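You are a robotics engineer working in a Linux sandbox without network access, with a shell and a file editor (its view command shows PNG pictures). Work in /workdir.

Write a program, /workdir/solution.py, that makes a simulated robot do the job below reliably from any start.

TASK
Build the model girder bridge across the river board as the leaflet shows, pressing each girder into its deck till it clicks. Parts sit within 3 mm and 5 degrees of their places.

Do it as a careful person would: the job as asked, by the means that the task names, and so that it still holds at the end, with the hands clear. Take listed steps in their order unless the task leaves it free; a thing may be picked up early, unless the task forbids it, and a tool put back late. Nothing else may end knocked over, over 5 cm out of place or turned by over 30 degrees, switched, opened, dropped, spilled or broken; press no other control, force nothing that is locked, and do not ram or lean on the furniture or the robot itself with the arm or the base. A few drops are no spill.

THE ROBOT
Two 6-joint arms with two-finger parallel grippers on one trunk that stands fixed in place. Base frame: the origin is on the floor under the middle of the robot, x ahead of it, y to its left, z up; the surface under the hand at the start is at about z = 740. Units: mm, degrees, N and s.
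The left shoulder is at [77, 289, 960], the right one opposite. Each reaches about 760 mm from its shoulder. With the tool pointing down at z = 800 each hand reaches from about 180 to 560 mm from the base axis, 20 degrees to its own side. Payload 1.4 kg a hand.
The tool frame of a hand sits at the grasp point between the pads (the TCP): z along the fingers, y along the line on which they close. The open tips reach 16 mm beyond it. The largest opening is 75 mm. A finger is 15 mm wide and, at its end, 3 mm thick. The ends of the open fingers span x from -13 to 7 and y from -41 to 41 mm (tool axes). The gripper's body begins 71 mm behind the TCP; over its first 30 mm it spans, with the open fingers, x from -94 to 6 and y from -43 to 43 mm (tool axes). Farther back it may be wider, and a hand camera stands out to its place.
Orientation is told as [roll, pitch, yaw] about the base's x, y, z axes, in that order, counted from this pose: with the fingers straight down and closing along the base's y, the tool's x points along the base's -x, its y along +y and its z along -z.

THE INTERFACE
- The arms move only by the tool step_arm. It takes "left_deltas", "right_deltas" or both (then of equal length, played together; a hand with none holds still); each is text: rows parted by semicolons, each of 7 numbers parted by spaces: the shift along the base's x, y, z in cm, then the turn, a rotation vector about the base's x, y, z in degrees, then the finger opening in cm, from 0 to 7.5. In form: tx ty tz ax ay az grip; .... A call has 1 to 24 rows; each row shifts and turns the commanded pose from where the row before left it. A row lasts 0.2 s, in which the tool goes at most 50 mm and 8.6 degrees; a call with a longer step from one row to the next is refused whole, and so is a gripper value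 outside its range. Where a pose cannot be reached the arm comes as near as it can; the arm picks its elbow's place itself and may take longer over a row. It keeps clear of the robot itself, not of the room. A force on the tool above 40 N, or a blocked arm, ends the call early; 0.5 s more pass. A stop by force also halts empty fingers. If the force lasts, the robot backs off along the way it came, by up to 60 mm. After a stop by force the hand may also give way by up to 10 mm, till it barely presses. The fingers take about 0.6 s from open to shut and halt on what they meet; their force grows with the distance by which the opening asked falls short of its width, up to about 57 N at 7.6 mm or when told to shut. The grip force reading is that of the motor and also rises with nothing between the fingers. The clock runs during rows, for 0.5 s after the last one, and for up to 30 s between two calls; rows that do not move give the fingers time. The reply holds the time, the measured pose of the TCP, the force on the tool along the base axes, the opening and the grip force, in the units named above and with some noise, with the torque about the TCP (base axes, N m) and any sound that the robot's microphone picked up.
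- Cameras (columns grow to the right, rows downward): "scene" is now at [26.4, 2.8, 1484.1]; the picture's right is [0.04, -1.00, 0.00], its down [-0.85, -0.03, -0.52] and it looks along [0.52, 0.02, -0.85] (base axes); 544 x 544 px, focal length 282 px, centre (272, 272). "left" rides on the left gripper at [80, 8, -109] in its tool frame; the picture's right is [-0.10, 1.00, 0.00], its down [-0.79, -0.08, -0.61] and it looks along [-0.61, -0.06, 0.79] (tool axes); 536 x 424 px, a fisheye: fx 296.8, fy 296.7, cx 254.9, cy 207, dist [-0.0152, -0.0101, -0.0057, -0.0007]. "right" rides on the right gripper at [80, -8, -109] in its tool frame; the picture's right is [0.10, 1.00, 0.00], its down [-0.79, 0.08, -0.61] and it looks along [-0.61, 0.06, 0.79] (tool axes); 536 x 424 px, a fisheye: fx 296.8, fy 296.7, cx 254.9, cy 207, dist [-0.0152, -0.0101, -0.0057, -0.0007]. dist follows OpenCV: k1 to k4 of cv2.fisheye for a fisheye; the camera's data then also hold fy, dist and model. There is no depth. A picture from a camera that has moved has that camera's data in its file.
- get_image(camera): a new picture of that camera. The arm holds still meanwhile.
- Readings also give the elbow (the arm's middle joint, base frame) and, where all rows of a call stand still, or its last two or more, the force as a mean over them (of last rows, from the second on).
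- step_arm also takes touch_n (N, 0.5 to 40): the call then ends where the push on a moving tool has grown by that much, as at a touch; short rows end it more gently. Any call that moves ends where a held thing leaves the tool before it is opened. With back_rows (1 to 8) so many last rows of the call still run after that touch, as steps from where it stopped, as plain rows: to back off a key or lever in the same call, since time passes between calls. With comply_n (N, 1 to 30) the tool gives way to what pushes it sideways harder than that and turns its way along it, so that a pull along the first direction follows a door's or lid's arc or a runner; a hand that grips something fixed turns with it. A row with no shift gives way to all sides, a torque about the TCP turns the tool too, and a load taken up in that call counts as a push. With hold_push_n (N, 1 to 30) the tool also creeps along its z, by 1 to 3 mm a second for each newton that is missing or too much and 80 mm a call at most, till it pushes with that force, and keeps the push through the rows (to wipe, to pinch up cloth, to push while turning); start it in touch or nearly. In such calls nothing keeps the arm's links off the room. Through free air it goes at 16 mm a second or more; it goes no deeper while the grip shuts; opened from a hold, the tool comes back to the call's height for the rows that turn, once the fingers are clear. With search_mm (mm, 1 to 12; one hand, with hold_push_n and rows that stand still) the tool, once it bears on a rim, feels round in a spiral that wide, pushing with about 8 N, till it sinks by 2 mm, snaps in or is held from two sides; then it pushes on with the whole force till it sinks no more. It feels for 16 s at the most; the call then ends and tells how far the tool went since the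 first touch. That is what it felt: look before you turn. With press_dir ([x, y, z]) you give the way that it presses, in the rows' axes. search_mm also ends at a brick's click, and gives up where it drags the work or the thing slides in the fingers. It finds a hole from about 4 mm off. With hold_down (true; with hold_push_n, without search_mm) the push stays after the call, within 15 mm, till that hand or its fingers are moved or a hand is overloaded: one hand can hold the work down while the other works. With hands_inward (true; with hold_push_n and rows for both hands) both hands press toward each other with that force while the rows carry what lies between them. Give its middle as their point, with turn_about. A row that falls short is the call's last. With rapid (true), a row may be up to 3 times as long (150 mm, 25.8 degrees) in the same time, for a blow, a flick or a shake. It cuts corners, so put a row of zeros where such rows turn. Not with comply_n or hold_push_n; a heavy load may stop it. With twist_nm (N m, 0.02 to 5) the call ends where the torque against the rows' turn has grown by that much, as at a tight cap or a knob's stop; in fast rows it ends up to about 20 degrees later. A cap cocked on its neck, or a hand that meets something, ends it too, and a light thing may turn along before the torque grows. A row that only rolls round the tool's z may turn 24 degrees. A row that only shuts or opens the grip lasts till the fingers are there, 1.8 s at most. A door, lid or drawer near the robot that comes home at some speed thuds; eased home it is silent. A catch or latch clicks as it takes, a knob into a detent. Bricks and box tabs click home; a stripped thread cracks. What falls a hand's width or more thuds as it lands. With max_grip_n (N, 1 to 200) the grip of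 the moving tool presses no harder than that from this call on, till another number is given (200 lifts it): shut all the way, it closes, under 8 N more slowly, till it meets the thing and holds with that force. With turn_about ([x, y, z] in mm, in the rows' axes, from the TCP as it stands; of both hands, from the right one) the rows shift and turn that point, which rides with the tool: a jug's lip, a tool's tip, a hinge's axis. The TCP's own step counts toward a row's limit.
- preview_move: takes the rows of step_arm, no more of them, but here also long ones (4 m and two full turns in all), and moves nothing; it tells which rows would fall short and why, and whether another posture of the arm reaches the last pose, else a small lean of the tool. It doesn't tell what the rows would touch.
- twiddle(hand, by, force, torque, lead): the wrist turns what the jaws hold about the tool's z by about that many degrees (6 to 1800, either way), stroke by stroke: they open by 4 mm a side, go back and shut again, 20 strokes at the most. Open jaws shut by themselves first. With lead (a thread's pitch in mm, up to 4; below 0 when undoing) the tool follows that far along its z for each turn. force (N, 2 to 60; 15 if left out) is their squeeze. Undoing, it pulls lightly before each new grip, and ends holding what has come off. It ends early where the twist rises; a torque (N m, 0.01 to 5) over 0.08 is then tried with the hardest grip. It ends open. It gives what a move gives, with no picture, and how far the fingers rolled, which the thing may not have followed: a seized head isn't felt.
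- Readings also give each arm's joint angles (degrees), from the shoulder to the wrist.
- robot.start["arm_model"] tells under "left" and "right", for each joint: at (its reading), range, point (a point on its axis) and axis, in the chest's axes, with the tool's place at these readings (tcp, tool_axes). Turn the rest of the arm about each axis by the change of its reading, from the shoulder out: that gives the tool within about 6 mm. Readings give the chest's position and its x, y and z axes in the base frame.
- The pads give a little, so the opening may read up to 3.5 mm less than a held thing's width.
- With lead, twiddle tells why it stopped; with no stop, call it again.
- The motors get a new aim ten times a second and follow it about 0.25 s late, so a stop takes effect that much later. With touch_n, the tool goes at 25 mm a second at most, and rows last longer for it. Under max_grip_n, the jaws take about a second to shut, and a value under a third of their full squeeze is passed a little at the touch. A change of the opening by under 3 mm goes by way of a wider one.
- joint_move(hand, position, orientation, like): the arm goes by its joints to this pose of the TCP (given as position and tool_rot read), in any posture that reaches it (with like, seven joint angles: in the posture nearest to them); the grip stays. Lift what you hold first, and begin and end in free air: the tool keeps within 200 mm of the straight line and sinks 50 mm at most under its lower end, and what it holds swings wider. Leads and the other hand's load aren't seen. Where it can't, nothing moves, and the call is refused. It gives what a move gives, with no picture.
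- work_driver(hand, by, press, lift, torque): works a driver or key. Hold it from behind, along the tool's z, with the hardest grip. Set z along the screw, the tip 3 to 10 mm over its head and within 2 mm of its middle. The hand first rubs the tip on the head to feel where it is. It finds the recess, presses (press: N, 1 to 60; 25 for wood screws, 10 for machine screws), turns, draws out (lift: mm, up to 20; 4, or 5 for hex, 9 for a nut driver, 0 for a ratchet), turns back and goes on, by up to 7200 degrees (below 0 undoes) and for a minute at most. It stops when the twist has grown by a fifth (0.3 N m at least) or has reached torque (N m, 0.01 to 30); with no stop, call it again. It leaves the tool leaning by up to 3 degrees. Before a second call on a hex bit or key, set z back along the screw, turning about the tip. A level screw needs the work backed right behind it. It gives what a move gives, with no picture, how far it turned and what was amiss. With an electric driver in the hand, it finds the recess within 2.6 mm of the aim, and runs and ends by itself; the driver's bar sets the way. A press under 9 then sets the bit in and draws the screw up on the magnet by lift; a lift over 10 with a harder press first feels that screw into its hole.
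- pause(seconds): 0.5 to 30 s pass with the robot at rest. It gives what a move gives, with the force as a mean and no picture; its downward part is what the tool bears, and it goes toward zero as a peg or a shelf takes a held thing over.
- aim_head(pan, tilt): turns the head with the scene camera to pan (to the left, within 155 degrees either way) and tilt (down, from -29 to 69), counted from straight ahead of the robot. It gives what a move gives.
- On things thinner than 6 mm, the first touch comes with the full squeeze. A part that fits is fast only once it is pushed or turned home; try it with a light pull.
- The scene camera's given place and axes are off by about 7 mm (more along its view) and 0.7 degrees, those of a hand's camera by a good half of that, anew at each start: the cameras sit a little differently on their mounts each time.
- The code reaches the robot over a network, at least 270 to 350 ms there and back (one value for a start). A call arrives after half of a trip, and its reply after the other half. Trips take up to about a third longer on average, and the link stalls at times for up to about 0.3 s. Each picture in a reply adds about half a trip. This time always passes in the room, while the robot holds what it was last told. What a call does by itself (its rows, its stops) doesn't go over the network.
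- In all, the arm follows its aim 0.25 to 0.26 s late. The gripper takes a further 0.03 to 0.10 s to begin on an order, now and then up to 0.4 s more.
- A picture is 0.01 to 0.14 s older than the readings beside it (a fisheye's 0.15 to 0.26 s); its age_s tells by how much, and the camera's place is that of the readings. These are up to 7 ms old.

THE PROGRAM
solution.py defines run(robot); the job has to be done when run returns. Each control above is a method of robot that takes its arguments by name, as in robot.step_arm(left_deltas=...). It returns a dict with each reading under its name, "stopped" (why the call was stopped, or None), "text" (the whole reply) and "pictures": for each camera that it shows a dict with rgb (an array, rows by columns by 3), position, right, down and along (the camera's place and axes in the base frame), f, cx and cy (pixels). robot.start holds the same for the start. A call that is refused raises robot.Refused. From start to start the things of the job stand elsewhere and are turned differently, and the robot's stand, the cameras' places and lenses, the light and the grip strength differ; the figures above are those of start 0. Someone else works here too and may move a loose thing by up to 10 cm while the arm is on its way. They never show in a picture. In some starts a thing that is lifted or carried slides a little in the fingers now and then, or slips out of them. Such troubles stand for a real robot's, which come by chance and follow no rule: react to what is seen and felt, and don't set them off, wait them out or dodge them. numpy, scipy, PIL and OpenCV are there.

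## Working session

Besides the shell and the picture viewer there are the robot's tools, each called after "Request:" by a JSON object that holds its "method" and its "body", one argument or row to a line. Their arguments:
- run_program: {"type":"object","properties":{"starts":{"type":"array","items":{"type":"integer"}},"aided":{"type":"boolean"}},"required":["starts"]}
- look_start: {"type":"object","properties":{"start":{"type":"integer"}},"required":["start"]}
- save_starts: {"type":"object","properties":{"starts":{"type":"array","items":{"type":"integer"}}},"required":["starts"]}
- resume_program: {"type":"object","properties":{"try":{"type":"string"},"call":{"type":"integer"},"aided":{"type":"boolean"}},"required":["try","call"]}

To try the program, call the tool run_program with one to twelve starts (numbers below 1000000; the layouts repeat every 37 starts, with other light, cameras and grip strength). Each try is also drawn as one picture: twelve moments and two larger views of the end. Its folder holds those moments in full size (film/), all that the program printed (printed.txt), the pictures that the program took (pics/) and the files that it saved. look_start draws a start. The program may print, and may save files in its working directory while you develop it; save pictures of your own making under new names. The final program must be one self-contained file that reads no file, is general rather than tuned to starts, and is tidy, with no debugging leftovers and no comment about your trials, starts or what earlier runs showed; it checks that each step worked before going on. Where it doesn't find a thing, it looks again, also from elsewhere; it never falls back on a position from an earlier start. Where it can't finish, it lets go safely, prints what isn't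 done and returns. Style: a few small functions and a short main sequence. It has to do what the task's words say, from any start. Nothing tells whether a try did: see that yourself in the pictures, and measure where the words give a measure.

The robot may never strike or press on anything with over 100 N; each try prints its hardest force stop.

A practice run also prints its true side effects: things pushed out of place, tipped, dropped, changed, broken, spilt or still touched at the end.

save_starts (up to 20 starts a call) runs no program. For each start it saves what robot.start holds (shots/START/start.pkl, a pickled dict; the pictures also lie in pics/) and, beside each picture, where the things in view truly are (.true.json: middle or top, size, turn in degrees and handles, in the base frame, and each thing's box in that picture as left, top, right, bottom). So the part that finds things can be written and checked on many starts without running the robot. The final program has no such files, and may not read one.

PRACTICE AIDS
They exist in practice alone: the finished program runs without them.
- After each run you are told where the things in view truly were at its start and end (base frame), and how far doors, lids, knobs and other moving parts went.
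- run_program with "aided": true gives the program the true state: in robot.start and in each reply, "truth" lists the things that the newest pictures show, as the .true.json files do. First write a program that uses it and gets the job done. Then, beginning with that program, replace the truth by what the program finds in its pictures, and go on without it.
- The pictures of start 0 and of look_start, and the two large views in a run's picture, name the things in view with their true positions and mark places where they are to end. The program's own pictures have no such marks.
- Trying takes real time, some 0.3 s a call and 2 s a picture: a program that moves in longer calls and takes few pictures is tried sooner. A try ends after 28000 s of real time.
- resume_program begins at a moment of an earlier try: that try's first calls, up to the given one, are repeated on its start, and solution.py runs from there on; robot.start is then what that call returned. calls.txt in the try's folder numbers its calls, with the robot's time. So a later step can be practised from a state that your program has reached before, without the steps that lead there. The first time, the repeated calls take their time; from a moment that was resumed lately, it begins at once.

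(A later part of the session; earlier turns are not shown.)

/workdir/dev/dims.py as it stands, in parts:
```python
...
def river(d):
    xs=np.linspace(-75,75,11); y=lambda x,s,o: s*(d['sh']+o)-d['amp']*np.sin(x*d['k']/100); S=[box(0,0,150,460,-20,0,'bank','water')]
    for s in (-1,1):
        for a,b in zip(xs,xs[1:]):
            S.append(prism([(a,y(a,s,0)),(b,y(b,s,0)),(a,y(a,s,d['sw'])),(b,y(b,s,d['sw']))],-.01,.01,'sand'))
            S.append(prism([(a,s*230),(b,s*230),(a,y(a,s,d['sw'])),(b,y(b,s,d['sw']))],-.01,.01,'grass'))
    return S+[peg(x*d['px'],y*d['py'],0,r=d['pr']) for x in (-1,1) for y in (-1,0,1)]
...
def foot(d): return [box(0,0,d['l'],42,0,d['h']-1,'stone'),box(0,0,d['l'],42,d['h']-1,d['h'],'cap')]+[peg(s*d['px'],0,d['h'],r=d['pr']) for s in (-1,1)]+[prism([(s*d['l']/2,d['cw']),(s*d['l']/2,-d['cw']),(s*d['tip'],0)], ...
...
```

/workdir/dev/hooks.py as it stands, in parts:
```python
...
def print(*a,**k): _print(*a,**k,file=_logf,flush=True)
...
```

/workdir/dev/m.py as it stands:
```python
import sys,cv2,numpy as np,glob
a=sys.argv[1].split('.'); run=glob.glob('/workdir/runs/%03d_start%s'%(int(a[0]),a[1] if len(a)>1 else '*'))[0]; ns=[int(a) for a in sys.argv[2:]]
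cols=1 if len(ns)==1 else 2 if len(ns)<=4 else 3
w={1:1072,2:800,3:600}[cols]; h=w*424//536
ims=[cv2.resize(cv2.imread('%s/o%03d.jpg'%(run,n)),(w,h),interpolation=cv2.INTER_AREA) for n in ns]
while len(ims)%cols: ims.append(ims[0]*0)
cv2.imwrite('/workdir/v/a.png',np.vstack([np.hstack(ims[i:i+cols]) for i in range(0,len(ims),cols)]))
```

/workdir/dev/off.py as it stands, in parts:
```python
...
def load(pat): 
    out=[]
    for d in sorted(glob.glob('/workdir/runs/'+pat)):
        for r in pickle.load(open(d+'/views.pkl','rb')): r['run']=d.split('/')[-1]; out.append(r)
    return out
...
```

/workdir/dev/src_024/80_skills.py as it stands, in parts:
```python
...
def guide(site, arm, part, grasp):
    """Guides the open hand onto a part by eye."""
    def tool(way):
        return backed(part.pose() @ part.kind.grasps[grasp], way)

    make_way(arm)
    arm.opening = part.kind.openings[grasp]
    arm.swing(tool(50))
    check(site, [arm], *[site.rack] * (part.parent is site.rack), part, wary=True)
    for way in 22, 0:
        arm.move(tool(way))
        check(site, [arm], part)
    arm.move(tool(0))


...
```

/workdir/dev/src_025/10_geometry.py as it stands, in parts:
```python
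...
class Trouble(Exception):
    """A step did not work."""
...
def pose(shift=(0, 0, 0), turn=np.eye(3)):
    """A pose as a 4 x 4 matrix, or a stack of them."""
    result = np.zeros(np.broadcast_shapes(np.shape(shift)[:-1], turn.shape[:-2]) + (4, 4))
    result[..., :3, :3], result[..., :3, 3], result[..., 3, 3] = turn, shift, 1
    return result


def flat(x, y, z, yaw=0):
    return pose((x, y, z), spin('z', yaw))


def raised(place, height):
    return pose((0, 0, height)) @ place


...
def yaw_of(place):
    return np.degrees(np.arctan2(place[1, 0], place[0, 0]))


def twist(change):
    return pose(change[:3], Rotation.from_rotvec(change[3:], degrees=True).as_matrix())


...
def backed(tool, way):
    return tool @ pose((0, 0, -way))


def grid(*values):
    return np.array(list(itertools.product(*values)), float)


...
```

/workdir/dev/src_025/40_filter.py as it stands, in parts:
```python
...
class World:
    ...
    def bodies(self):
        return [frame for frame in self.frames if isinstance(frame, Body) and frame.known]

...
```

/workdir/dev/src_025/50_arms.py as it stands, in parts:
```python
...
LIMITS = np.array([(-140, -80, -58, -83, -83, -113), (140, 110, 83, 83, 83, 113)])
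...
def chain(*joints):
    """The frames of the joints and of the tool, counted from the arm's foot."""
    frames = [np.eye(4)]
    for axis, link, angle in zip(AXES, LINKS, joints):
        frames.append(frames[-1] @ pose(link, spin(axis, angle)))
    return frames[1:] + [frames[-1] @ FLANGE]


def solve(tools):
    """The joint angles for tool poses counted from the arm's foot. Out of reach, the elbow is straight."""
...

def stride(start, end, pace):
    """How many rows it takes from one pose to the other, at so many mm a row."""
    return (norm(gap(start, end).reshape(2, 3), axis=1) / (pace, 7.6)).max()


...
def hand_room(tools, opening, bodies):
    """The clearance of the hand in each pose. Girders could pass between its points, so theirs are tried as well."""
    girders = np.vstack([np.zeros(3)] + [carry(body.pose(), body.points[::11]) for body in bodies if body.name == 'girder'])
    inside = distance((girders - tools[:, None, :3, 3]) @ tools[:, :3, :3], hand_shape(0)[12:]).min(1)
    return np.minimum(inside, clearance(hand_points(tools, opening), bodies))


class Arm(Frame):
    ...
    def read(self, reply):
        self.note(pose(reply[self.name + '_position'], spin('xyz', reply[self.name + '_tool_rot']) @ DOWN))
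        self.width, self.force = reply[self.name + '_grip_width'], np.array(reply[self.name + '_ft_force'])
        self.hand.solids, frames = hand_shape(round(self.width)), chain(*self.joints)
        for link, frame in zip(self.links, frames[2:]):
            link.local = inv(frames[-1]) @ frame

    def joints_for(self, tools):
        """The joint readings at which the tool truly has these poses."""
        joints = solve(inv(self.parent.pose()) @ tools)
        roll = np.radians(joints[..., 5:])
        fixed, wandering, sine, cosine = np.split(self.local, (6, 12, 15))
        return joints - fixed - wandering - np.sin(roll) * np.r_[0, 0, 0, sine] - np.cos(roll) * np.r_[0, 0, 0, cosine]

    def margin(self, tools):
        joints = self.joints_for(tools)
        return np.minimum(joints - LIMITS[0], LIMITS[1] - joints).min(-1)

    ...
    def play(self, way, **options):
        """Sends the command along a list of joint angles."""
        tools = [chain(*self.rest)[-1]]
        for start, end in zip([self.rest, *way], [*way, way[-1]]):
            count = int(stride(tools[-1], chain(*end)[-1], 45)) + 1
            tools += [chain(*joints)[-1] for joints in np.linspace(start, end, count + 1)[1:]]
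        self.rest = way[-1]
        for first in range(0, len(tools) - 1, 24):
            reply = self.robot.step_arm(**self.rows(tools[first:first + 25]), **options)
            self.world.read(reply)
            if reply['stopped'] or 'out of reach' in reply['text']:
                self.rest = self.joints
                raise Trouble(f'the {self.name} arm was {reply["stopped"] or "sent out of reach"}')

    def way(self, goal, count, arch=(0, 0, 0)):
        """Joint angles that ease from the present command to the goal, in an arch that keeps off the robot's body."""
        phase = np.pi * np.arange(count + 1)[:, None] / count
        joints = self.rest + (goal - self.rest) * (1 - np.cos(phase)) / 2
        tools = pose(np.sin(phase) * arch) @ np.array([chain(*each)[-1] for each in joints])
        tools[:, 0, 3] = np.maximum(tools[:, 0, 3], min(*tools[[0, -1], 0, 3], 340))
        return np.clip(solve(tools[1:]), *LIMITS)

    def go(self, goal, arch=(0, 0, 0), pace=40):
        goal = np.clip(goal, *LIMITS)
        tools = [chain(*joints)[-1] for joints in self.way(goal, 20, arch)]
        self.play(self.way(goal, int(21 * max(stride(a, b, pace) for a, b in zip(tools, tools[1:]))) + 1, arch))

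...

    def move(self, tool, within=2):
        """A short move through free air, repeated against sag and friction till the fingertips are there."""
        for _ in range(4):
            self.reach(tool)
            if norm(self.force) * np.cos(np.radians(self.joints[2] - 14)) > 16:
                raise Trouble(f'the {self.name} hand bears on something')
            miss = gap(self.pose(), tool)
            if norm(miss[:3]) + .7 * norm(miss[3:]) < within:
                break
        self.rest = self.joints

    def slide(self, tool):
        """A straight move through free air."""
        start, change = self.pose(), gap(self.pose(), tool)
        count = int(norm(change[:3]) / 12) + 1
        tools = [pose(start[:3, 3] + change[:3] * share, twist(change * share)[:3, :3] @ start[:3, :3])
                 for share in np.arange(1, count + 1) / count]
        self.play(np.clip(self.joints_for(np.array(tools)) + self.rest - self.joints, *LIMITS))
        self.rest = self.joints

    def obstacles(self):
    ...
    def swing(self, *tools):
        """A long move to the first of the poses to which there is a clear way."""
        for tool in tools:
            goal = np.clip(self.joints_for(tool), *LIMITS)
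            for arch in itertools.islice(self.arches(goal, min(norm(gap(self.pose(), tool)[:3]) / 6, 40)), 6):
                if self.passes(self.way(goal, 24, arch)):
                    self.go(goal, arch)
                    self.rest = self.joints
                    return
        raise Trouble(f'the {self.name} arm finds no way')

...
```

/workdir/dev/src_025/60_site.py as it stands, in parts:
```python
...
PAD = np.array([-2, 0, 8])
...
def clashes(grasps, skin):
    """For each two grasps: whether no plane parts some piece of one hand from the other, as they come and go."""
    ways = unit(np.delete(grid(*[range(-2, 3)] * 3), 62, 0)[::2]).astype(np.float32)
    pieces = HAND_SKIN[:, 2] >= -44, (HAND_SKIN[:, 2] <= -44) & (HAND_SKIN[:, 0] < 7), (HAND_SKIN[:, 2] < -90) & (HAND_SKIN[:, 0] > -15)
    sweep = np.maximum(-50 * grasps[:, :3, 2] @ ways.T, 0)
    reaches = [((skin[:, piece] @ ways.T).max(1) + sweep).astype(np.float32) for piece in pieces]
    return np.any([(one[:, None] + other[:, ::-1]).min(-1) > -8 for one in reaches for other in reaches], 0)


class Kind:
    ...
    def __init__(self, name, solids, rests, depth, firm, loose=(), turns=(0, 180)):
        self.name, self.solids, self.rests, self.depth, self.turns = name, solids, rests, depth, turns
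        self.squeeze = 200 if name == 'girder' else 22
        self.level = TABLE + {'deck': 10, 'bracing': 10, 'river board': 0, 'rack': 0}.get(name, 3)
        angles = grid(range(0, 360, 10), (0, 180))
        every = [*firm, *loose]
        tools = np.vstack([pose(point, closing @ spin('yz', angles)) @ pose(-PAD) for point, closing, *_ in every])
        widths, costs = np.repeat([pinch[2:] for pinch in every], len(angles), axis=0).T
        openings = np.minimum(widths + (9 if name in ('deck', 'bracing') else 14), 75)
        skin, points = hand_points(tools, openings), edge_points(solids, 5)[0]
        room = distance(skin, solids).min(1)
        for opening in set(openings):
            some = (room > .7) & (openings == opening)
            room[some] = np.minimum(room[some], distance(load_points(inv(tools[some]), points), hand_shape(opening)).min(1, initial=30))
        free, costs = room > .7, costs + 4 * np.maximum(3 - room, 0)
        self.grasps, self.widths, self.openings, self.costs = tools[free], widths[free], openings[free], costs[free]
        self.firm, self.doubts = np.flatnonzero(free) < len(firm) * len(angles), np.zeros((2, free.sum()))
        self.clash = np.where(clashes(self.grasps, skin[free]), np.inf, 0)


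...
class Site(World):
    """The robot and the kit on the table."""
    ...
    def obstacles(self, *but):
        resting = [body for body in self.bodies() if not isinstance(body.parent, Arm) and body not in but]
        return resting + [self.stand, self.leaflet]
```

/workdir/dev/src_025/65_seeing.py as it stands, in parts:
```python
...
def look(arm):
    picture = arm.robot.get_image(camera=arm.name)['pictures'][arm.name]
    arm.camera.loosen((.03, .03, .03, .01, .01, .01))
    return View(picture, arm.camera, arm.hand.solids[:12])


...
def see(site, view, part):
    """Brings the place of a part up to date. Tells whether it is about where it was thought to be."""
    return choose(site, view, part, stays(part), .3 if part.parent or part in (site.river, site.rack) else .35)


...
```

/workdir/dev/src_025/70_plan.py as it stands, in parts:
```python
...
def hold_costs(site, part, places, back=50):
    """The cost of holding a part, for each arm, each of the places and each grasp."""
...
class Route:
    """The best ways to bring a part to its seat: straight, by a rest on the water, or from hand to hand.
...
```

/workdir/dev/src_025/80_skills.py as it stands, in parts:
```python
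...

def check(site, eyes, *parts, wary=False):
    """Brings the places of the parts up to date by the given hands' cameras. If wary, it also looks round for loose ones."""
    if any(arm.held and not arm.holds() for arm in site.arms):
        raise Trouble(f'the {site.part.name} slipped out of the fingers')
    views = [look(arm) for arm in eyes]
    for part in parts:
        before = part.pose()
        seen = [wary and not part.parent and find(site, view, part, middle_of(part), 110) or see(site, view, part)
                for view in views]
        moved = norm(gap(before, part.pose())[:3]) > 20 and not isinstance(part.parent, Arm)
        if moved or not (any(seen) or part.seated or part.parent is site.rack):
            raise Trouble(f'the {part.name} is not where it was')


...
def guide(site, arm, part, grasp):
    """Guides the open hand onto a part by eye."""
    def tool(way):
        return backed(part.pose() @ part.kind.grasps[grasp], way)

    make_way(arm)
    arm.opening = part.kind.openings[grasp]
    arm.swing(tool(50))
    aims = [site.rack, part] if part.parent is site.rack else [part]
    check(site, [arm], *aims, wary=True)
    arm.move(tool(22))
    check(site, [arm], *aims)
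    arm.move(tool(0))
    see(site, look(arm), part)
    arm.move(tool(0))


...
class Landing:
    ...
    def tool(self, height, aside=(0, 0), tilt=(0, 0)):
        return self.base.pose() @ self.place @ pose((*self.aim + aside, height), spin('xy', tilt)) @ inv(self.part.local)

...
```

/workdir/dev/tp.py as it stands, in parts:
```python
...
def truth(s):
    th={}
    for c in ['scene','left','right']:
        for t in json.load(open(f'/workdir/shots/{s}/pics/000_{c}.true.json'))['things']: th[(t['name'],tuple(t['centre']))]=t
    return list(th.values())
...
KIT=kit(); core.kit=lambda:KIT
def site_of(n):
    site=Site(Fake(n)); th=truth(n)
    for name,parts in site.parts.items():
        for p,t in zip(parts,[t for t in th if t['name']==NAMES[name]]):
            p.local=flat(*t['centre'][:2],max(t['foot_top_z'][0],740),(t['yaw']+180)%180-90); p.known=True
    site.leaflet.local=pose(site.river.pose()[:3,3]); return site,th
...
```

```bash
cd /workdir && cat dev/st.py; python dev/st.py 25.31 582 589 | cut -c1-220; python - <<'E'
import pickle,numpy as np
S=pickle.load(open('/workdir/runs/025_start31/steps.pkl','rb'))
for n,k,r in S:
    if 583<=n<=589: print(n,r['left_joint angles'],r['left_position'])
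E
```

```text
import sys,pickle,glob,numpy as np
np.set_printoptions(precision=2,suppress=True,linewidth=200)
a=sys.argv[1].split('.'); run=glob.glob('/workdir/runs/%03d_start%s'%(int(a[0]),a[1]))[0]
for n,k,r in pickle.load(open(run+'/steps.pkl','rb')):
    if int(sys.argv[2])<=n<=int(sys.argv[3]):
        s='left' if 'left_deltas' in k else 'right'; rows=np.array([x.split() for x in k[s+'_deltas'].split(';')],float)
        print(n,s[0],len(rows),'cmd',(rows.sum(0)[:6]*(10,10,10,1,1,1)).round(1),'g%.0f'%(rows[-1,6]*10),'|',r[s+'_position'],r[s+'_tool_rot'],'w',r[s+'_grip_width'],'F',r[s+'_ft_force'],'T',r[s+'_ft_torque'])
582 l 13 cmd [ 0.1  0.7 -8.2  0.7  0.1  0. ] g0 | [565.6, 136.3, 901.9] [-8.3, 40.3, 79.3] w 4.0 F [7.4, 1.0, 2.5] T [0.13, 0.01, -0.03]
584 l 2 cmd [ 0.7 -2.2  5.6 -1.  -0.9  0.1] g0 | [565.2, 135.9, 903.3] [-8.8, 40.3, 79.0] w 4.0 F [-1.4, 0.0, -1.8] T [-0.02, 0.01, -0.02]
585 l 4 cmd [-25.    1.8 -81.4   3.6  16.2  -0.4] g0 | [561.6, 122.5, 883.6] [4.0, 54.4, 89.1] w 4.0 F [0.0, 5.7, 27.9] T [0.48, -0.33, -0.04]
588 l 5 cmd [-13.   12.7 -34.7   2.8   4.6  -1.6] g0 | [573.6, 116.7, 902.7] [-0.1, 62.6, 86.5] w 3.9 F [6.4, -0.9, 6.0] T [0.42, -0.06, -0.1]
589 l 2 cmd [-3.5  0.1 -6.8  0.   1.6  0. ] g0 | [570.9, 118.2, 899.2] [-0.8, 61.4, 85.2] w 3.9 F [-1.8, -2.3, 11.5] T [0.87, -0.21, -0.15]
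584 [2.5, 60.7, 0.0, 46.5, 68.5, 49.1, 86.3] [565.2, 135.9, 903.3]
585 [1.9, 72.7, 0.0, 35.8, 77.1, 35.7, 86.1] [561.6, 122.5, 883.6]
588 [1.7, 75.9, 0.0, 30.3, 77.0, 27.4, 86.3] [573.6, 116.7, 902.7]
589 [1.7, 76.0, 0.0, 30.1, 78.1, 28.7, 84.9] [570.9, 118.2, 899.2]
```

```bash
cd /workdir && python - <<'E'
def sub(p,a,b):
    s=open(p).read(); assert s.count(a)==1,(p,a,s.count(a)); open(p,'w').write(s.replace(a,b))
p='src/50_arms.py'
sub(p,'''def stride(''','''def feasible(joints):
    """Joint angles within what the arm can do. An elbow that is too straight is bent so that the hand only falls short."""
    excess = np.maximum(LIMITS[0, 2] - 3 - joints[..., 2:3], 0)
    return np.clip(joints + excess * (0, -.49, 1, -.51, 0, 0), LIMITS[0] - 3, LIMITS[1] + 3)


def stride(''')
sub(p,'''        tools = [chain(*self.rest)[-1]]
        for start''','''        tools, way = [chain(*self.rest)[-1]], feasible(np.array(way))
        for start''')
sub(p,'return np.clip(solve(tools[1:]), *LIMITS)','return feasible(solve(tools[1:]))')
sub(p,'goal = np.clip(goal, *LIMITS)','goal = feasible(goal)')
sub(p,'goal = np.clip(self.joints_for(tool), *LIMITS)','goal = feasible(self.joints_for(tool))')
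sub(p,'''        self.play(np.clip(self.joints_for(np.array(tools)) + self.rest - self.joints, *LIMITS))
        self.rest = self.joints
''','''        self.play(self.joints_for(np.array(tools)) + self.rest - self.joints)
        self.feel()
        self.rest = self.joints
''')
sub(p,'''            if norm(self.force) * np.cos(np.radians(self.joints[2] - 14)) > 16:
                raise Trouble(f'the {self.name} hand bears on something')
''','''            self.feel()
''')
sub(p,'''    def move(self, tool''','''    def feel(self):
        """Makes sure that the hand is free. The straighter the arm, the more of the read force is mere friction."""
        if norm(self.force) * np.cos(np.radians(self.joints[2] - 14)) > 16:
            raise Trouble(f'the {self.name} hand bears on something')

    def move(self, tool''')
sub('src/60_site.py','np.delete(grid(*[range(-2, 3)] * 3), 62, 0)[::2]','np.delete(grid(*[range(-2, 3)] * 3), 62, 0)')
E
./build.sh dev; cd dev; cat > q2.py <<'E'
from tp import *
t=time.time(); core.kit=None
k=KIT['girder']; pads=(k.grasps@np.r_[PAD,1])[:,:3]; lean=np.degrees(np.arctan2(-k.grasps[:,1,2],-k.grasps[:,2,2])); heel=np.sign(-k.grasps[:,1,0]*-k.grasps[:,2,2]+1e-9)
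ac=(np.abs(k.grasps[:,0,1])>.9)&(np.abs(lean)<75)
for name,kk in KIT.items(): print(name,len(kk.grasps),(kk.clash==0).mean().round(3))
for g in np.flatnonzero(ac&np.isin(pads[:,1].round(),(-47,-62,0))&np.isin(lean.round(),(-50,-30,-10))):
    ok=np.flatnonzero((k.clash[g]==0)&ac&k.firm)
    d={}
    for o in ok: d.setdefault((int(pads[o,1].round()),'+-'[int(heel[o]<0)]),[]).append(int(lean[o].round()))
    print(pads[g].round(),int(lean[g].round()),'+-'[int(heel[g]<0)],{a:(min(b),max(b)) for a,b in d.items()})
E
time python q2.py
```

```text
river board 147 0.02
rack 56 0.0
abutment 442 0.096
footing 572 0.096
pier 632 0.038
deck 220 0.315
girder 554 0.272
bracing 298 0.075
[  0. -47.  67.] -50 + {(0, '-'): (50, 70), (0, '+'): (30, 70), (24, '-'): (30, 70), (24, '+'): (20, 70), (47, '-'): (20, 70), (47, '+'): (20, 70)}
[  0. -47.  67.] -30 + {(0, '-'): (70, 70), (0, '+'): (40, 70), (24, '-'): (50, 70), (24, '+'): (40, 70), (47, '-'): (40, 70), (47, '+'): (30, 70)}
[  0. -47.  67.] -10 + {(0, '+'): (70, 70), (24, '-'): (70, 70), (24, '+'): (60, 70), (47, '-'): (60, 70), (47, '+'): (50, 70)}
[  0. -47.  67.] -10 - {(0, '-'): (70, 70), (0, '+'): (70, 70), (24, '-'): (70, 70), (24, '+'): (60, 70), (47, '-'): (60, 70), (47, '+'): (50, 70)}
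[  0. -47.  67.] -30 - {(0, '-'): (50, 70), (0, '+'): (50, 70), (24, '-'): (40, 70), (24, '+'): (40, 70), (47, '-'): (30, 70), (47, '+'): (30, 70)}
[  0. -47.  67.] -50 - {(0, '-'): (30, 70), (0, '+'): (30, 70), (24, '-'): (20, 70), (24, '+'): (20, 70), (47, '-'): (0, 70), (47, '+'): (10, 70)}
[ 0.  0. 67.] -50 + {(47, '-'): (50, 70), (47, '+'): (30, 70)}
[ 0.  0. 67.] -30 + {(47, '-'): (70, 70), (47, '+'): (40, 70)}
[ 0.  0. 67.] -10 + {(47, '+'): (70, 70)}
[ 0.  0. 67.] -10 - {(47, '-'): (70, 70), (47, '+'): (70, 70)}
[ 0.  0. 67.] -30 - {(47, '-'): (50, 70), (47, '+'): (50, 70)}
[ 0.  0. 67.] -50 - {(47, '-'): (30, 70), (47, '+'): (30, 70)}
[  0. -62.  47.] -50 + {(-24, '-'): (50, 70), (-24, '+'): (30, 60), (0, '-'): (40, 70), (0, '+'): (20, 70), (24, '-'): (20, 70), (24, '+'): (10, 70), (47, '-'): (10, 70), (47, '+'): (10, 70)}
[  0. -62.  47.] -30 + {(0, '-'): (50, 70), (0, '+'): (40, 70), (24, '-'): (40, 70), (24, '+'): (30, 70), (47, '-'): (30, 70), (47, '+'): (20, 70)}
[  0. -62.  47.] -10 + {(0, '+'): (60, 70), (24, '-'): (60, 70), (24, '+'): (50, 70), (47, '-'): (50, 70), (47, '+'): (40, 70)}
[  0. -62.  47.] -10 - {(0, '+'): (60, 70), (24, '-'): (70, 70), (24, '+'): (50, 70), (47, '-'): (50, 70), (47, '+'): (40, 70)}
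[  0. -62.  47.] -30 - {(-24, '-'): (60, 70), (-24, '+'): (50, 60), (0, '-'): (50, 70), (0, '+'): (40, 70), (24, '-'): (30, 70), (24, '+'): (30, 70), (47, '-'): (30, 70), (47, '+'): (20, 70)}
[  0. -62.  47.] -50 - {(-24, '-'): (30, 70), (-24, '+'): (30, 60), (0, '-'): (20, 70), (0, '+'): (20, 70), (24, '-'): (10, 70), (24, '+'): (10, 70), (47, '-'): (0, 70), (47, '+'): (0, 70)}
real	0m4.961s
user	0m5.479s
sys	0m0.615s
```

```bash
cd /workdir && python - <<'E'
def sub(p,a,b):
    s=open(p).read(); assert s.count(a)==1,(p,a,s.count(a)); open(p,'w').write(s.replace(a,b))
p='src/60_site.py'
sub(p,'''    """For each two grasps: whether no plane parts some piece of one hand from the other, as they come and go."""''','''    """For each two grasps: a cost that grows as the gap between the pieces of the hands narrows, as they come and go."""''')
sub(p,'''    return np.any([(one[:, None] + other[:, ::-1]).min(-1) > -8 for one in reaches for other in reaches], 0)''','''    room = -np.max([(one[:, None] + other[:, ::-1]).min(-1) for one in reaches for other in reaches], 0)
    return np.where(room > 8, np.maximum(22 - room, 0) / 2, np.inf)''')
sub(p,'self.clash = np.where(clashes(self.grasps, skin[free]), np.inf, 0)','self.clash = clashes(self.grasps, skin[free])')
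p='src/80_skills.py'
sub(p,'''def check(site, eyes, *parts, wary=False):
    """Brings the places of the parts up to date by the given hands' cameras. If wary, it also looks round for loose ones."""''','''def check(site, eyes, *parts, wary=False, lenient=False):
    """Brings the places of the parts up to date by the given hands' cameras.

    If wary, it also looks round for loose parts. If lenient, they may be out of sight.
    """''')
sub(p,'any(seen) or part.seated or part.parent is site.rack','any(seen) or lenient or part.seated or part.parent is site.rack')
sub(p,'''    arm.move(tool(22))
    check(site, [arm], *aims)
    arm.move(tool(0))
    see(site, look(arm), part)
''','''    for way in 22, 0:
        arm.move(tool(way))
        check(site, [arm], *aims, lenient=not way or bool(part.parent))
''')
E
./build.sh dev; cd dev; grep -n 'abutment' ../runs/025_start24/log.txt | sed -n 1,12p | cut -c1-200; sed -n 171,178p ../runs/025_start24/log.txt | cut -c1-200; cat > q3.py <<'E'
from tp import *
site,th=site_of(24); L=site.arms[1]; k=KIT['abutment']; p=[p for p in site.parts['abutment'] if p.pose()[0,3]>700][0]
print(p.pose()[:3,3],yaw_of(p.pose()))
T=p.pose()@k.grasps; pads=(k.grasps@np.r_[PAD,1])[:,:3]
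M=np.array([L.margin(x) for x in (T,raised(T,30),backed(T,50))]).T
c=hold_costs(site,p,p.pose()[None])[1,0]
room=hand_room(T,k.openings,site.obstacles(p))
for g in np.argsort(-M.min(1))[:25]: print(g,pads[g],T[g,:3,2].round(2),T[g,:3,0].round(1),M[g],'room %.0f'%room[g],'c %.1f'%c[g],'k %.1f'%k.costs[g],k.firm[g])
E
python q3.py
```

```text
84:  #125 abutment NO 0.17/-19 0.14/-22 0.26/-16 0.08/-28 0.09/-26 0.17/-21 d[0 0 0 0 0 0] err
85:  #125 abutment NO 0.18/-18 0.19/-18 0.38/-2 0.10/-29 0.09/-25 0.23/-14 d[0 0 0 0 0 0] err
93:  #131 abutment ok 0.65/39 0.62/35 0.40/-2 0.40/-2 0.62/35 0.33/-14 d[-80.2 -61.7 17.9 -71.2 -67.5 68.8] err[14.7 -4.7 -1.8 -0.8]
94:  #131 abutment NO 0.15/-53 0.12/-47 0.27/-28 0.20/-18 0.10/-66 0.16/-28 d[0 0 0 0 0 0] err
98:  #134 abutment ok 0.68/47 0.67/46 0.37/-7 0.36/-8 0.44/3 0.17/-36 d[0.5 -0.7 1.6 -0.8 -0.8 -0.9] err[14.1 -5.2 -0.1 -1.6]
104:  #140 abutment NO 0.20/-10 0.14/-25 0.58/3 0.48/3 0.47/1 0.28/-4 d[0 0 0 0 0 0] err
107:  #143 abutment NO 0.51/3 0.32/-3 0.28/-7 0.38/-1 0.54/3 0.50/3 d[0 0 0 0 0 0] err
110:  #146 abutment NO 0.21/-16 0.06/-33 0.10/-40 0.18/-28 0.26/-10 0.07/-26 d[0 0 0 0 0 0] err
113:  #149 abutment NO 0.28/-14 0.43/0 0.43/1 0.26/-16 0.22/-20 0.31/-17 d[0 0 0 0 0 0] err
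116:  #152 abutment NO 0.16/-11 0.08/-29 0.09/-19 0.10/-30 0.04/-37 0.22/-17 d[0 0 0 0 0 0] err
119:  #155 abutment ok 0.29/-17 0.28/-16 0.63/19 0.23/-17 0.48/3 0.27/-11 d[210.3 -8.1 3.3 0.5 -0.3 101.6] err[16.6 -7.5 3.4 -0.7]
122:  #158 abutment NO 0.28/-19 0.45/3 0.41/-1 0.33/-12 0.37/-7 0.42/0 d[0 0 0 0 0 0] err
== install abutment [0 182.6 20] call 219 t 358.8 cpu 73
Trying again: the abutment cannot be reached.
   TRUTH [([711.0, 394.0, 773.0], -169.0, 0), ([547.0, -151.0, 793.0], -90.0, 0)]
  swing right 227 at [270 -440 975] miss [2.5 0.7 -1.9 0.4 -0.7 -0.1] q [-33 5 9 77 0 1]
  swing left 229 at [635.9 366 878.8] miss [0.9 -0.6 -3.4 -0.1 -0.3 0] q [7 46 -21 27 1 2]
  #230 river board ok 0.79/74 0.80/74 0.79/74 d[-0.2 -0.8 1.8 -0.1 -0.2 -0.2] err[11.6 -6.5 0.8 -1.2]
  #230 abutment ok 0.27/-20 0.46/5 0.46/4 0.29/-18 0.29/-17 0.40/-3 0.63/41 0.62/40 0.63/40 d[0.1 0 0 0 0 0] err[17.1 -7.2 2.8 -0.3]
   TRUTH [([711.0, 394.0, 773.0], -169.0, 0), ([547.0, -151.0, 793.0], -90.0, 0)]
[711. 394. 740.] -79.0
428 [ 0.  -6.5 68.5] [ 0.8  0.2 -0.5] [-0.5 -0.1 -0.9] [45.9 45.2 61.7] room 9 c 6.9 k 13.4 False
427 [ 0.  -6.5 68.5] [ 0.9  0.2 -0.3] [-0.3 -0.1 -0.9] [47.7 51.7 41.5] room -5 c inf k 10.9 False
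429 [ 0.  -6.5 68.5] [ 0.8  0.1 -0.6] [-0.6 -0.1 -0.8] [30.7 28.7 46.5] room 29 c 3.3 k 14.6 False
426 [ 0.  -6.5 68.5] [ 1.   0.2 -0.2] [-0.2 -0.  -1. ] [29.3 32.9 20.9] room -17 c inf k 7.0 False
306 [-24.  13.  33.] [ 0.8 -0.6 -0. ] [ 0.6  0.8 -0. ] [18.4 22.4 17. ] room -28 c inf k 1.9 False
307 [-24.  13.  33.] [ 0.5  0.9 -0. ] [ 0.9 -0.5 -0. ] [17.7 20.7 15.8] room -28 c inf k 1.9 False
395 [24. 13. 33.] [ 0.9 -0.3 -0. ] [-0.3 -0.9  0. ] [16.2 22.8 15.1] room -28 c inf k 1.9 False
392 [24. 13. 33.] [ 0.9  0.5 -0. ] [-0.5  0.9  0. ] [16.5 23.  14.7] room -28 c inf k 1.9 False
273 [ 24. -10.  28.] [ 0.8  0.7 -0. ] [-0.7  0.8  0. ] [14.2 21.  18. ] room -30 c inf k 1.9 False
378 [24. 13. 33.] [ 0.8 -0.6 -0. ] [ 0.6  0.8 -0. ] [19.8 22.1 14.1] room -28 c inf k 1.9 False
276 [ 24. -10.  28.] [ 0.9 -0.5 -0. ] [-0.5 -0.9  0. ] [14.1 20.9 18.1] room -30 c inf k 6.6 False
323 [-24.  13.  33.] [ 0.9 -0.3 -0. ] [-0.3 -0.9  0. ] [13.9 20.8 18.1] room -28 c inf k 1.9 False
381 [24. 13. 33.] [ 0.6  0.8 -0. ] [ 0.8 -0.6 -0. ] [20.  21.9 13.8] room -28 c inf k 1.9 False
241 [-24. -10.  28.] [ 0.8  0.7 -0. ] [-0.7  0.8  0. ] [17.6 23.  13.3] room -30 c inf k 8.0 False
226 [-24. -10.  28.] [ 0.5  0.9 -0. ] [ 0.9 -0.5 -0. ] [17.9 18.5 12.3] room -30 c inf k 5.0 False
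322 [-24.  13.  33.] [ 0.8  0.7 -0. ] [-0.7  0.8  0. ] [12.1 19.9 19.4] room -28 c inf k 1.9 False
242 [-24. -10.  28.] [ 0.9 -0.3 -0. ] [-0.3 -0.9  0. ] [18.4 22.4 12.1] room -30 c inf k 1.9 False
225 [-24. -10.  28.] [ 0.8 -0.6 -0. ] [ 0.6  0.8 -0. ] [17.  17.7 11.1] room -30 c inf k 4.5 False
320 [-24.  13.  33.] [ 0.9  0.5 -0. ] [-0.5  0.9  0. ] [19.2 23.  11.1] room -28 c inf k 1.9 False
379 [24. 13. 33.] [ 0.5  0.9 -0. ] [ 0.9 -0.5 -0. ] [14.5 15.8 10.9] room -28 c inf k 1.9 False
376 [24. 13. 33.] [ 0.7 -0.8 -0. ] [ 0.8  0.7 -0. ] [14.2 15.3 10.3] room -28 c inf k 1.9 False
309 [-24.  13.  33.] [ 0.6  0.8 -0. ] [ 0.8 -0.6 -0. ] [18.3 19.1 10.2] room -28 c inf k 1.9 False
321 [-24.  13.  33.] [ 1.  -0.2 -0. ] [-0.2 -1.  -0. ] [19.8 22.2 10.1] room -28 c inf k 1.9 False
258 [ 24. -10.  28.] [ 0.5  0.9 -0. ] [ 0.9 -0.5 -0. ] [15.1 15.1  9.9] room -30 c inf k 4.5 False
255 [ 24. -10.  28.] [ 0.7 -0.8 -0. ] [ 0.8  0.7 -0. ] [15.  15.   9.8] room -30 c inf k 3.3 False
```

```bash
cd /workdir/dev && tail -3 ../runs/025_start24/log.txt | cut -c1-300; cat > rs.py <<'E'
"""rebuild a site from a run at a view number"""
from tp import *
import re
def rebuild(r,s,no):
    d='/workdir/runs/%03d_start%d/'%(r,s)
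    class F: start=pickle.load(open(d+'start.pkl','rb'))
    site=Site(F); V=pickle.load(open(d+'views.pkl','rb')); v=[v for v in V if v['no']<=no and 'bodies' in v][-1]
    for line in open(d+'log.txt').read().split('\n')[-4:]:
        for a in site.arms:
            if line.startswith(a.name+' ['):
                m,l,c=[np.array(x.split(),float) for x in re.findall(r'\[(.*?)\]',line)]
                a.parent.local=pose(a.foot[:3,3]+m[:3],twist(m)[:3,:3]); a.local=l
    used={}
    for k,P in v['bodies']:
        if k in site.parts:
            i=used[k]=used.get(k,-1)+1; p=site.parts[k][i]; p.local=P; p.known=True
    site.river.home=site.river.pose(); site.leaflet.local=pose(site.river.pose()[:3,3]+(80,0,0)); return site
E
cat > q4.py <<'E'
from rs import *
site=rebuild(25,24,230); k=KIT['abutment']
for b in site.bodies(): print(b.name,b.pose()[:3,3],'%.0f'%yaw_of(b.pose()))
p=[p for p in site.parts['abutment'] if p.pose()[0,3]>700][0]
R=Route(site,p,site.river,flat(0,182.6,20)); c=hold_costs(site,p,p.pose()[None])[:,0]
pads=(k.grasps@np.r_[PAD,1])[:,:3]
for a,g in zip(*np.nonzero(c<np.inf)): print(a,g,pads[g],(p.pose()@k.grasps[g])[:3,2],c[a,g].round(1),R.onward[a,g])
print((R.onward<np.inf).sum(1),(R.options[:,0]<np.inf).sum(1))
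E
python q4.py
```

```text
right [2.1 -2.6 -2.6 0.3 -0.7 -0.1] [-0.2 -0.3 0.9 -1.2 -0.9 0.3 0 0 0 0 0 0 -0.1 0.3 0.1 0 -0.1 0] [-6.4 0.3 6.5 -0.2 -0.1 -0.3]
left [4.8 -1 -2.6 0.3 -0.7 -0.1] [-0.4 -0.3 0.3 -1.5 0.1 -3 -0.1 0.1 0 0 0.3 -0.2 -0.2 0.3 -0.1 0.2 -0.1 0] [-2.7 -1.8 -2.3 0.2 -0.4 -0.1]
hand [ 252.4 -477.5  959.3] 179
link [  91.3 -323.6 1216. ] -36
link [ 294.5 -472.2 1199.8] -59
hand [307.  137.2 961.9] -178
link [ 117.   250.8 1211.5] -26
link [ 343.8  140.7 1203.4] -4
river board [559.6  23.6 740.1] -1
rack [ 578.1 -364.5  740.3] 5
abutment [ 555.9 -159.   759.7] 179
abutment [727.7 387.1 742.8] 101
footing [537.2 387.8 748.4] -75
pier [396.2 437.2 739.2] 80
deck [439.4 -84.2 752.1] -0
deck [442.9 132.2 752.9] -2
girder [ 502.4 -370.6  747.1] 5
girder [ 552.4 -366.6  747.3] 5
girder [ 602.7 -362.5  747.3] 5
girder [ 652.8 -358.5  747.5] 5
bracing [354.1 -49.6 751.5] -1
bracing [359.1 100.6 749.7] -2
[103 120] [ 0 20]
```

```bash
cd /workdir && grep -n 'take abut\|== install abut\|Trying' runs/024_start24/log.txt | head -12 | cut -c1-170; cd dev; python - <<'E'
from tp import *
for n in range(37):
    th=truth(n); 
    print(n,' | '.join('%s %.0f %.0f z%.0f y%.0f t%s'%(t['name'].split()[-1][:3],*t['centre'],t['yaw'],t.get('tilt')) for t in th if t['name'].split()[-1] in('abutment','footing','pier')), '| tilted:',[t['name'] for t in th if t.get('tilt',0)>5 and 'leaf' not in t['name']])
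E
```

```text
109:== install abutment [0 -182.6 20] call 145 t 228.1 cpu 47
110:  take abutment left 452 29.0 [0 -6.5 68.5] [-0.9 0 -0.5] [0.5 0 -0.9]
135:  take abutment right 173 6.4 [22 0 42] [-0.8 0 -0.7] [0.7 0 -0.8]
161:== install abutment [0 182.6 20] call 207 t 331.7 cpu 61
162:  take abutment left 436 20.9 [0 -6.5 68.5] [-0.6 -0.1 -0.8] [0.7 0.1 -0.7]
188:  take abutment left 102 0.1 [0 0 42] [-0.8 -0.4 -0.5] [0.4 0.3 -0.9]
272:Trying again: the right hand bears on something.
285:Trying again: the left hand bears on something.
302:Trying again: the deck is not where it was.
404:Trying again: the girder cannot be reached.
420:Trying again: the fingers missed the girder.
428:Trying again: the girder cannot be reached.
0 abu 323 352 z773 y-149 t0 | abu 625 528 z773 y63 t0 | foo 455 352 z760 y-24 t0 | pie 392 484 z762 y162 t0 | tilted: []
1 abu 429 312 z779 y-105 t0 | abu 374 420 z773 y-131 t0 | foo 505 470 z759 y158 t5 | pie 355 322 z762 y2 t0 | tilted: []
2 abu 349 590 z773 y89 t0 | abu 559 604 z773 y82 t0 | foo 210 412 z754 y-4 t0 | pie 288 396 z768 y-127 t0 | tilted: []
3 abu 687 215 z773 y74 t0 | abu 654 383 z773 y157 t0 | foo 372 300 z760 y-67 t0 | pie 407 183 z766 y-84 t17 | tilted: ['stone pier']
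4 abu 409 295 z779 y103 t0 | abu 573 371 z773 y29 t0 | foo 221 416 z759 y-136 t6 | pie 320 427 z766 y11 t6 | tilted: ['pointed pier footing', 'stone pier']
5 abu 473 492 z773 y11 t0 | abu 398 307 z779 y122 t0 | foo 299 284 z754 y-16 t0 | pie 679 266 z762 y71 t0 | tilted: []
6 abu 507 456 z779 y88 t0 | abu 676 568 z773 y-76 t0 | foo 359 538 z754 y-99 t0 | pie 385 376 z768 y175 t0 | tilted: []
7 abu 312 381 z773 y-153 t0 | abu 391 492 z777 y-23 t5 | foo 466 383 z760 y-3 t0 | pie 621 406 z767 y-67 t7 | tilted: ['stone pier']
8 abu 369 338 z777 y65 t6 | abu 599 526 z777 y-16 t6 | foo 496 505 z760 y-21 t6 | pie 365 421 z767 y86 t7 | tilted: ['stone abutment', 'stone abutment', 'pointed pier footing', 'stone pier']
9 abu 512 218 z779 y-89 t0 | abu 650 429 z773 y-162 t0 | foo 413 348 z759 y-131 t6 | pie 365 196 z762 y121 t0 | tilted: ['pointed pier footing']
10 abu 717 489 z773 y-140 t0 | abu 467 450 z779 y-154 t0 | foo 571 308 z760 y87 t0 | pie 408 294 z768 y94 t0 | tilted: []
11 abu 658 436 z773 y-4 t0 | abu 505 315 z779 y17 t0 | foo 514 503 z754 y95 t0 | pie 684 329 z762 y47 t0 | tilted: []
12 abu 402 429 z779 y-117 t0 | abu 562 499 z773 y-65 t0 | foo 373 557 z760 y119 t9 | pie 222 494 z762 y117 t0 | tilted: ['pointed pier footing']
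13 abu 293 438 z773 y68 t0 | abu 476 437 z776 y5 t5 | foo 463 283 z760 y-115 t0 | pie 589 339 z762 y139 t0 | tilted: []
14 abu 324 379 z773 y-165 t0 | abu 664 290 z773 y-147 t0 | foo 436 319 z760 y32 t0 | pie 567 482 z762 y-57 t0 | tilted: []
15 abu 467 418 z779 y-111 t0 | abu 552 580 z773 y-150 t0 | foo 293 331 z759 y97 t11 | pie 218 471 z762 y-150 t0 | tilted: ['pointed pier footing']
16 abu 677 277 z773 y84 t0 | abu 539 442 z777 y179 t6 | foo 371 456 z754 y-97 t0 | pie 419 259 z768 y-151 t0 | tilted: ['stone abutment']
17 abu 641 490 z773 y33 t0 | abu 402 422 z777 y19 t6 | foo 389 279 z760 y51 t0 | pie 548 495 z762 y99 t0 | tilted: ['stone abutment', 'bridge deck']
18 abu 452 248 z779 y91 t0 | abu 523 480 z773 y140 t0 | foo 275 410 z754 y113 t0 | pie 494 368 z768 y-107 t0 | tilted: []
19 abu 578 284 z779 y-48 t0 | abu 494 235 z779 y-180 t0 | foo 593 419 z754 y-47 t0 | pie 381 189 z768 y65 t0 | tilted: []
20 abu 661 412 z773 y-164 t0 | abu 563 468 z777 y-27 t6 | foo 463 391 z760 y-24 t0 | pie 361 334 z767 y-104 t7 | tilted: ['stone abutment', 'stone pier']
21 abu 376 326 z773 y83 t0 | abu 673 439 z778 y156 t9 | foo 566 326 z760 y68 t0 | pie 536 430 z768 y0 t0 | tilted: ['stone abutment']
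22 abu 517 373 z779 y-90 t0 | abu 337 451 z779 y8 t0 | foo 414 391 z760 y-177 t0 | pie 377 568 z762 y-150 t0 | tilted: []
23 abu 385 443 z776 y76 t11 | abu 606 403 z773 y-171 t0 | foo 375 303 z760 y-161 t0 | pie 259 391 z766 y17 t16 | tilted: ['stone abutment', 'stone pier']
24 abu 711 394 z773 y-169 t0 | abu 389 339 z760 y179 t89 | foo 524 394 z760 y-165 t0 | pie 381 442 z762 y171 t0 | tilted: ['stone abutment']
25 abu 677 363 z773 y82 t0 | abu 402 500 z778 y-12 t8 | foo 556 423 z760 y-29 t0 | pie 328 350 z762 y-24 t0 | tilted: ['stone abutment']
26 abu 417 476 z779 y167 t0 | abu 619 514 z779 y78 t0 | foo 492 470 z760 y0 t0 | pie 478 640 z762 y-30 t0 | tilted: []
27 abu 515 431 z773 y-154 t0 | abu 575 278 z779 y-54 t0 | foo 477 240 z760 y172 t0 | pie 401 338 z768 y78 t0 | tilted: ['bridge deck']
28 abu 470 422 z779 y-146 t0 | abu 688 493 z773 y79 t0 | foo 375 562 z759 y-65 t8 | pie 389 396 z768 y1 t0 | tilted: ['pointed pier footing']
29 abu 576 318 z779 y8 t0 | abu 617 418 z777 y-60 t7 | foo 341 346 z758 y128 t4 | pie 657 278 z762 y-27 t0 | tilted: ['stone abutment']
30 abu 632 259 z773 y2 t0 | abu 521 454 z773 y123 t0 | foo 500 254 z760 y-103 t0 | pie 380 361 z768 y-142 t0 | tilted: []
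31 abu 343 352 z776 y-99 t5 | abu 581 497 z779 y178 t0 | foo 398 476 z760 y-169 t0 | pie 591 421 z768 y-91 t0 | tilted: []
32 abu 664 323 z773 y-115 t0 | abu 534 303 z779 y175 t0 | foo 475 270 z760 y0 t0 | pie 682 224 z762 y13 t0 | tilted: []
33 abu 616 360 z779 y127 t0 | abu 572 455 z777 y-44 t5 | foo 355 307 z759 y98 t4 | pie 365 401 z766 y124 t6 | tilted: ['stone pier']
34 abu 573 371 z779 y-145 t0 | abu 689 456 z773 y59 t0 | foo 479 530 z758 y5 t4 | pie 317 392 z762 y8 t0 | tilted: []
35 abu 593 330 z779 y123 t0 | abu 532 445 z773 y-131 t0 | foo 400 424 z759 y-69 t8 | pie 402 268 z768 y155 t0 | tilted: ['pointed pier footing']
36 abu 458 601 z773 y-52 t0 | abu 593 548 z776 y-42 t5 | foo 340 383 z759 y82 t12 | pie 362 548 z768 y43 t0 | tilted: ['pointed pier footing', 'bridge deck']
```

```bash
cd /workdir && sed -n 110,118p runs/024_start24/log.txt | cut -c1-150; sed -n 161,174p runs/024_start24/log.txt | cut -c1-150; python dev/m.py 24.24 $(sed -n 161,174p runs/024_start24/log.txt | grep -o '#[0-9]*' | tr -d '#' | uniq | head -4)
```

```text
  take abutment left 452 29.0 [0 -6.5 68.5] [-0.9 0 -0.5] [0.5 0 -0.9]
  swing left 147 at [334.7 346.7 814.7] miss [-0.7 -1.1 2.7 -0.1 0 -0.6] q [11 1 60 2 -7 14]
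  #148 abutment ok 0.69/42 0.67/40 0.34/-13 0.26/-15 0.58/25 0.32/-12 0.67/40 0.67/40 0.67/40 d[-1.1 -0.1 -2 0.7 0.4 0.4] err[12.8 4.1 -0.6 -1]
  move left 150 calls 2 miss [0 -0.2 0.4 0 0.3 0] F [-3.3 0.7 1.5] q3 59
  #151 abutment ok 0.58/34 0.59/35 0.60/36 d[-0.3 -0.6 -0.3 0.2 0.2 0.1] err[12.8 4.1 -0.6 -0.8]
  move left 152 calls 1 miss [0.2 -0.9 0.3 -0.3 -0.3 0] F [-1.6 -0.5 4.1] q3 57
  #153 abutment ok 0.49/16 0.50/17 0.50/17 d[0.5 0.3 0.1 0.2 0.1 -0.1] err[11.8 4.2 -0.6 0.2]
  move left 154 calls 1 miss [-0.6 -0.6 -0.4 -0.3 0 -0.1] F [-1.6 -0.3 -1.3] q3 57
  #157 abutment ok 0.54/27 0.59/32 0.60/33 d[0.6 0.9 -0.6 -0.2 0.7 -0.2] err[11.7 4 1.6 -3]
== install abutment [0 182.6 20] call 207 t 331.7 cpu 61
  take abutment left 436 20.9 [0 -6.5 68.5] [-0.6 -0.1 -0.8] [0.7 0.1 -0.7]
  swing right 209 at [270 -440 975] miss [1.6 1.7 -0.9 0.2 -0.4 0.1] q [-35 6 9 77 0 0]
  swing left 211 at [687.3 389.6 847.4] miss [1.4 -2.6 -1.9 -0.4 0.1 -0.2] q [7 55 -23 11 4 1]
  #212 abutment ok 0.27/-33 0.29/-32 0.36/-10 0.47/7 0.76/61 0.42/0 0.76/62 0.76/62 0.76/62 d[2.1 -1 2.3 0 -0.4 -0.4] err[14.1 3.2 2.8 -0.5]
  move left 213 calls 1 miss [-1.3 -0.8 -0.3 -0.2 0.3 -0.1] F [-6.2 -0.4 1.1] q3 -34
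  #214 abutment ok 0.77/75 0.77/76 0.77/75 d[0.6 0.4 1.6 0 -0.2 0] err[14 3.2 3 -0.5]
  move left 216 calls 2 miss [-0.5 0.3 -0.5 0 0 -0.1] F [-6.9 -1.1 0] q3 -44
  #217 abutment ok 0.75/68 0.75/68 0.75/68 d[0.4 0.5 1.2 0.1 -0.2 0.1] err[13.9 3.3 3.1 -0.4]
  move left 218 calls 1 miss [-1.1 0.1 0.2 -0.1 0.2 0.1] F [5.8 1.1 1] q3 -44
  #221 abutment ok 0.78/83 0.78/83 0.79/84 d[0.7 0.4 0.9 0.1 -0.4 -0.1] err[15.1 4.7 5.7 -0.5]
  swing left 223 at [535.6 125.6 853.5] miss [-3.2 -2.2 -6 0.1 -0.3 -0.3] q [-12 35 8 11 -35 38]
  #224 river board ok 0.03/-253 0.06/-182 0.05/-195 0.04/-175 0.08/-127 0.05/-68 0.54/46 0.54/46 0.54/47 d[-0.4 -3.2 1 -0.4 0.1 -0.3] err[11 2.9 0.6 -
  #224 abutment ok 0.59/47 0.60/48 0.60/49 d[0 0.1 0 0 0 -0.1] err[10.4 2.7 0.8 -0.5]
```

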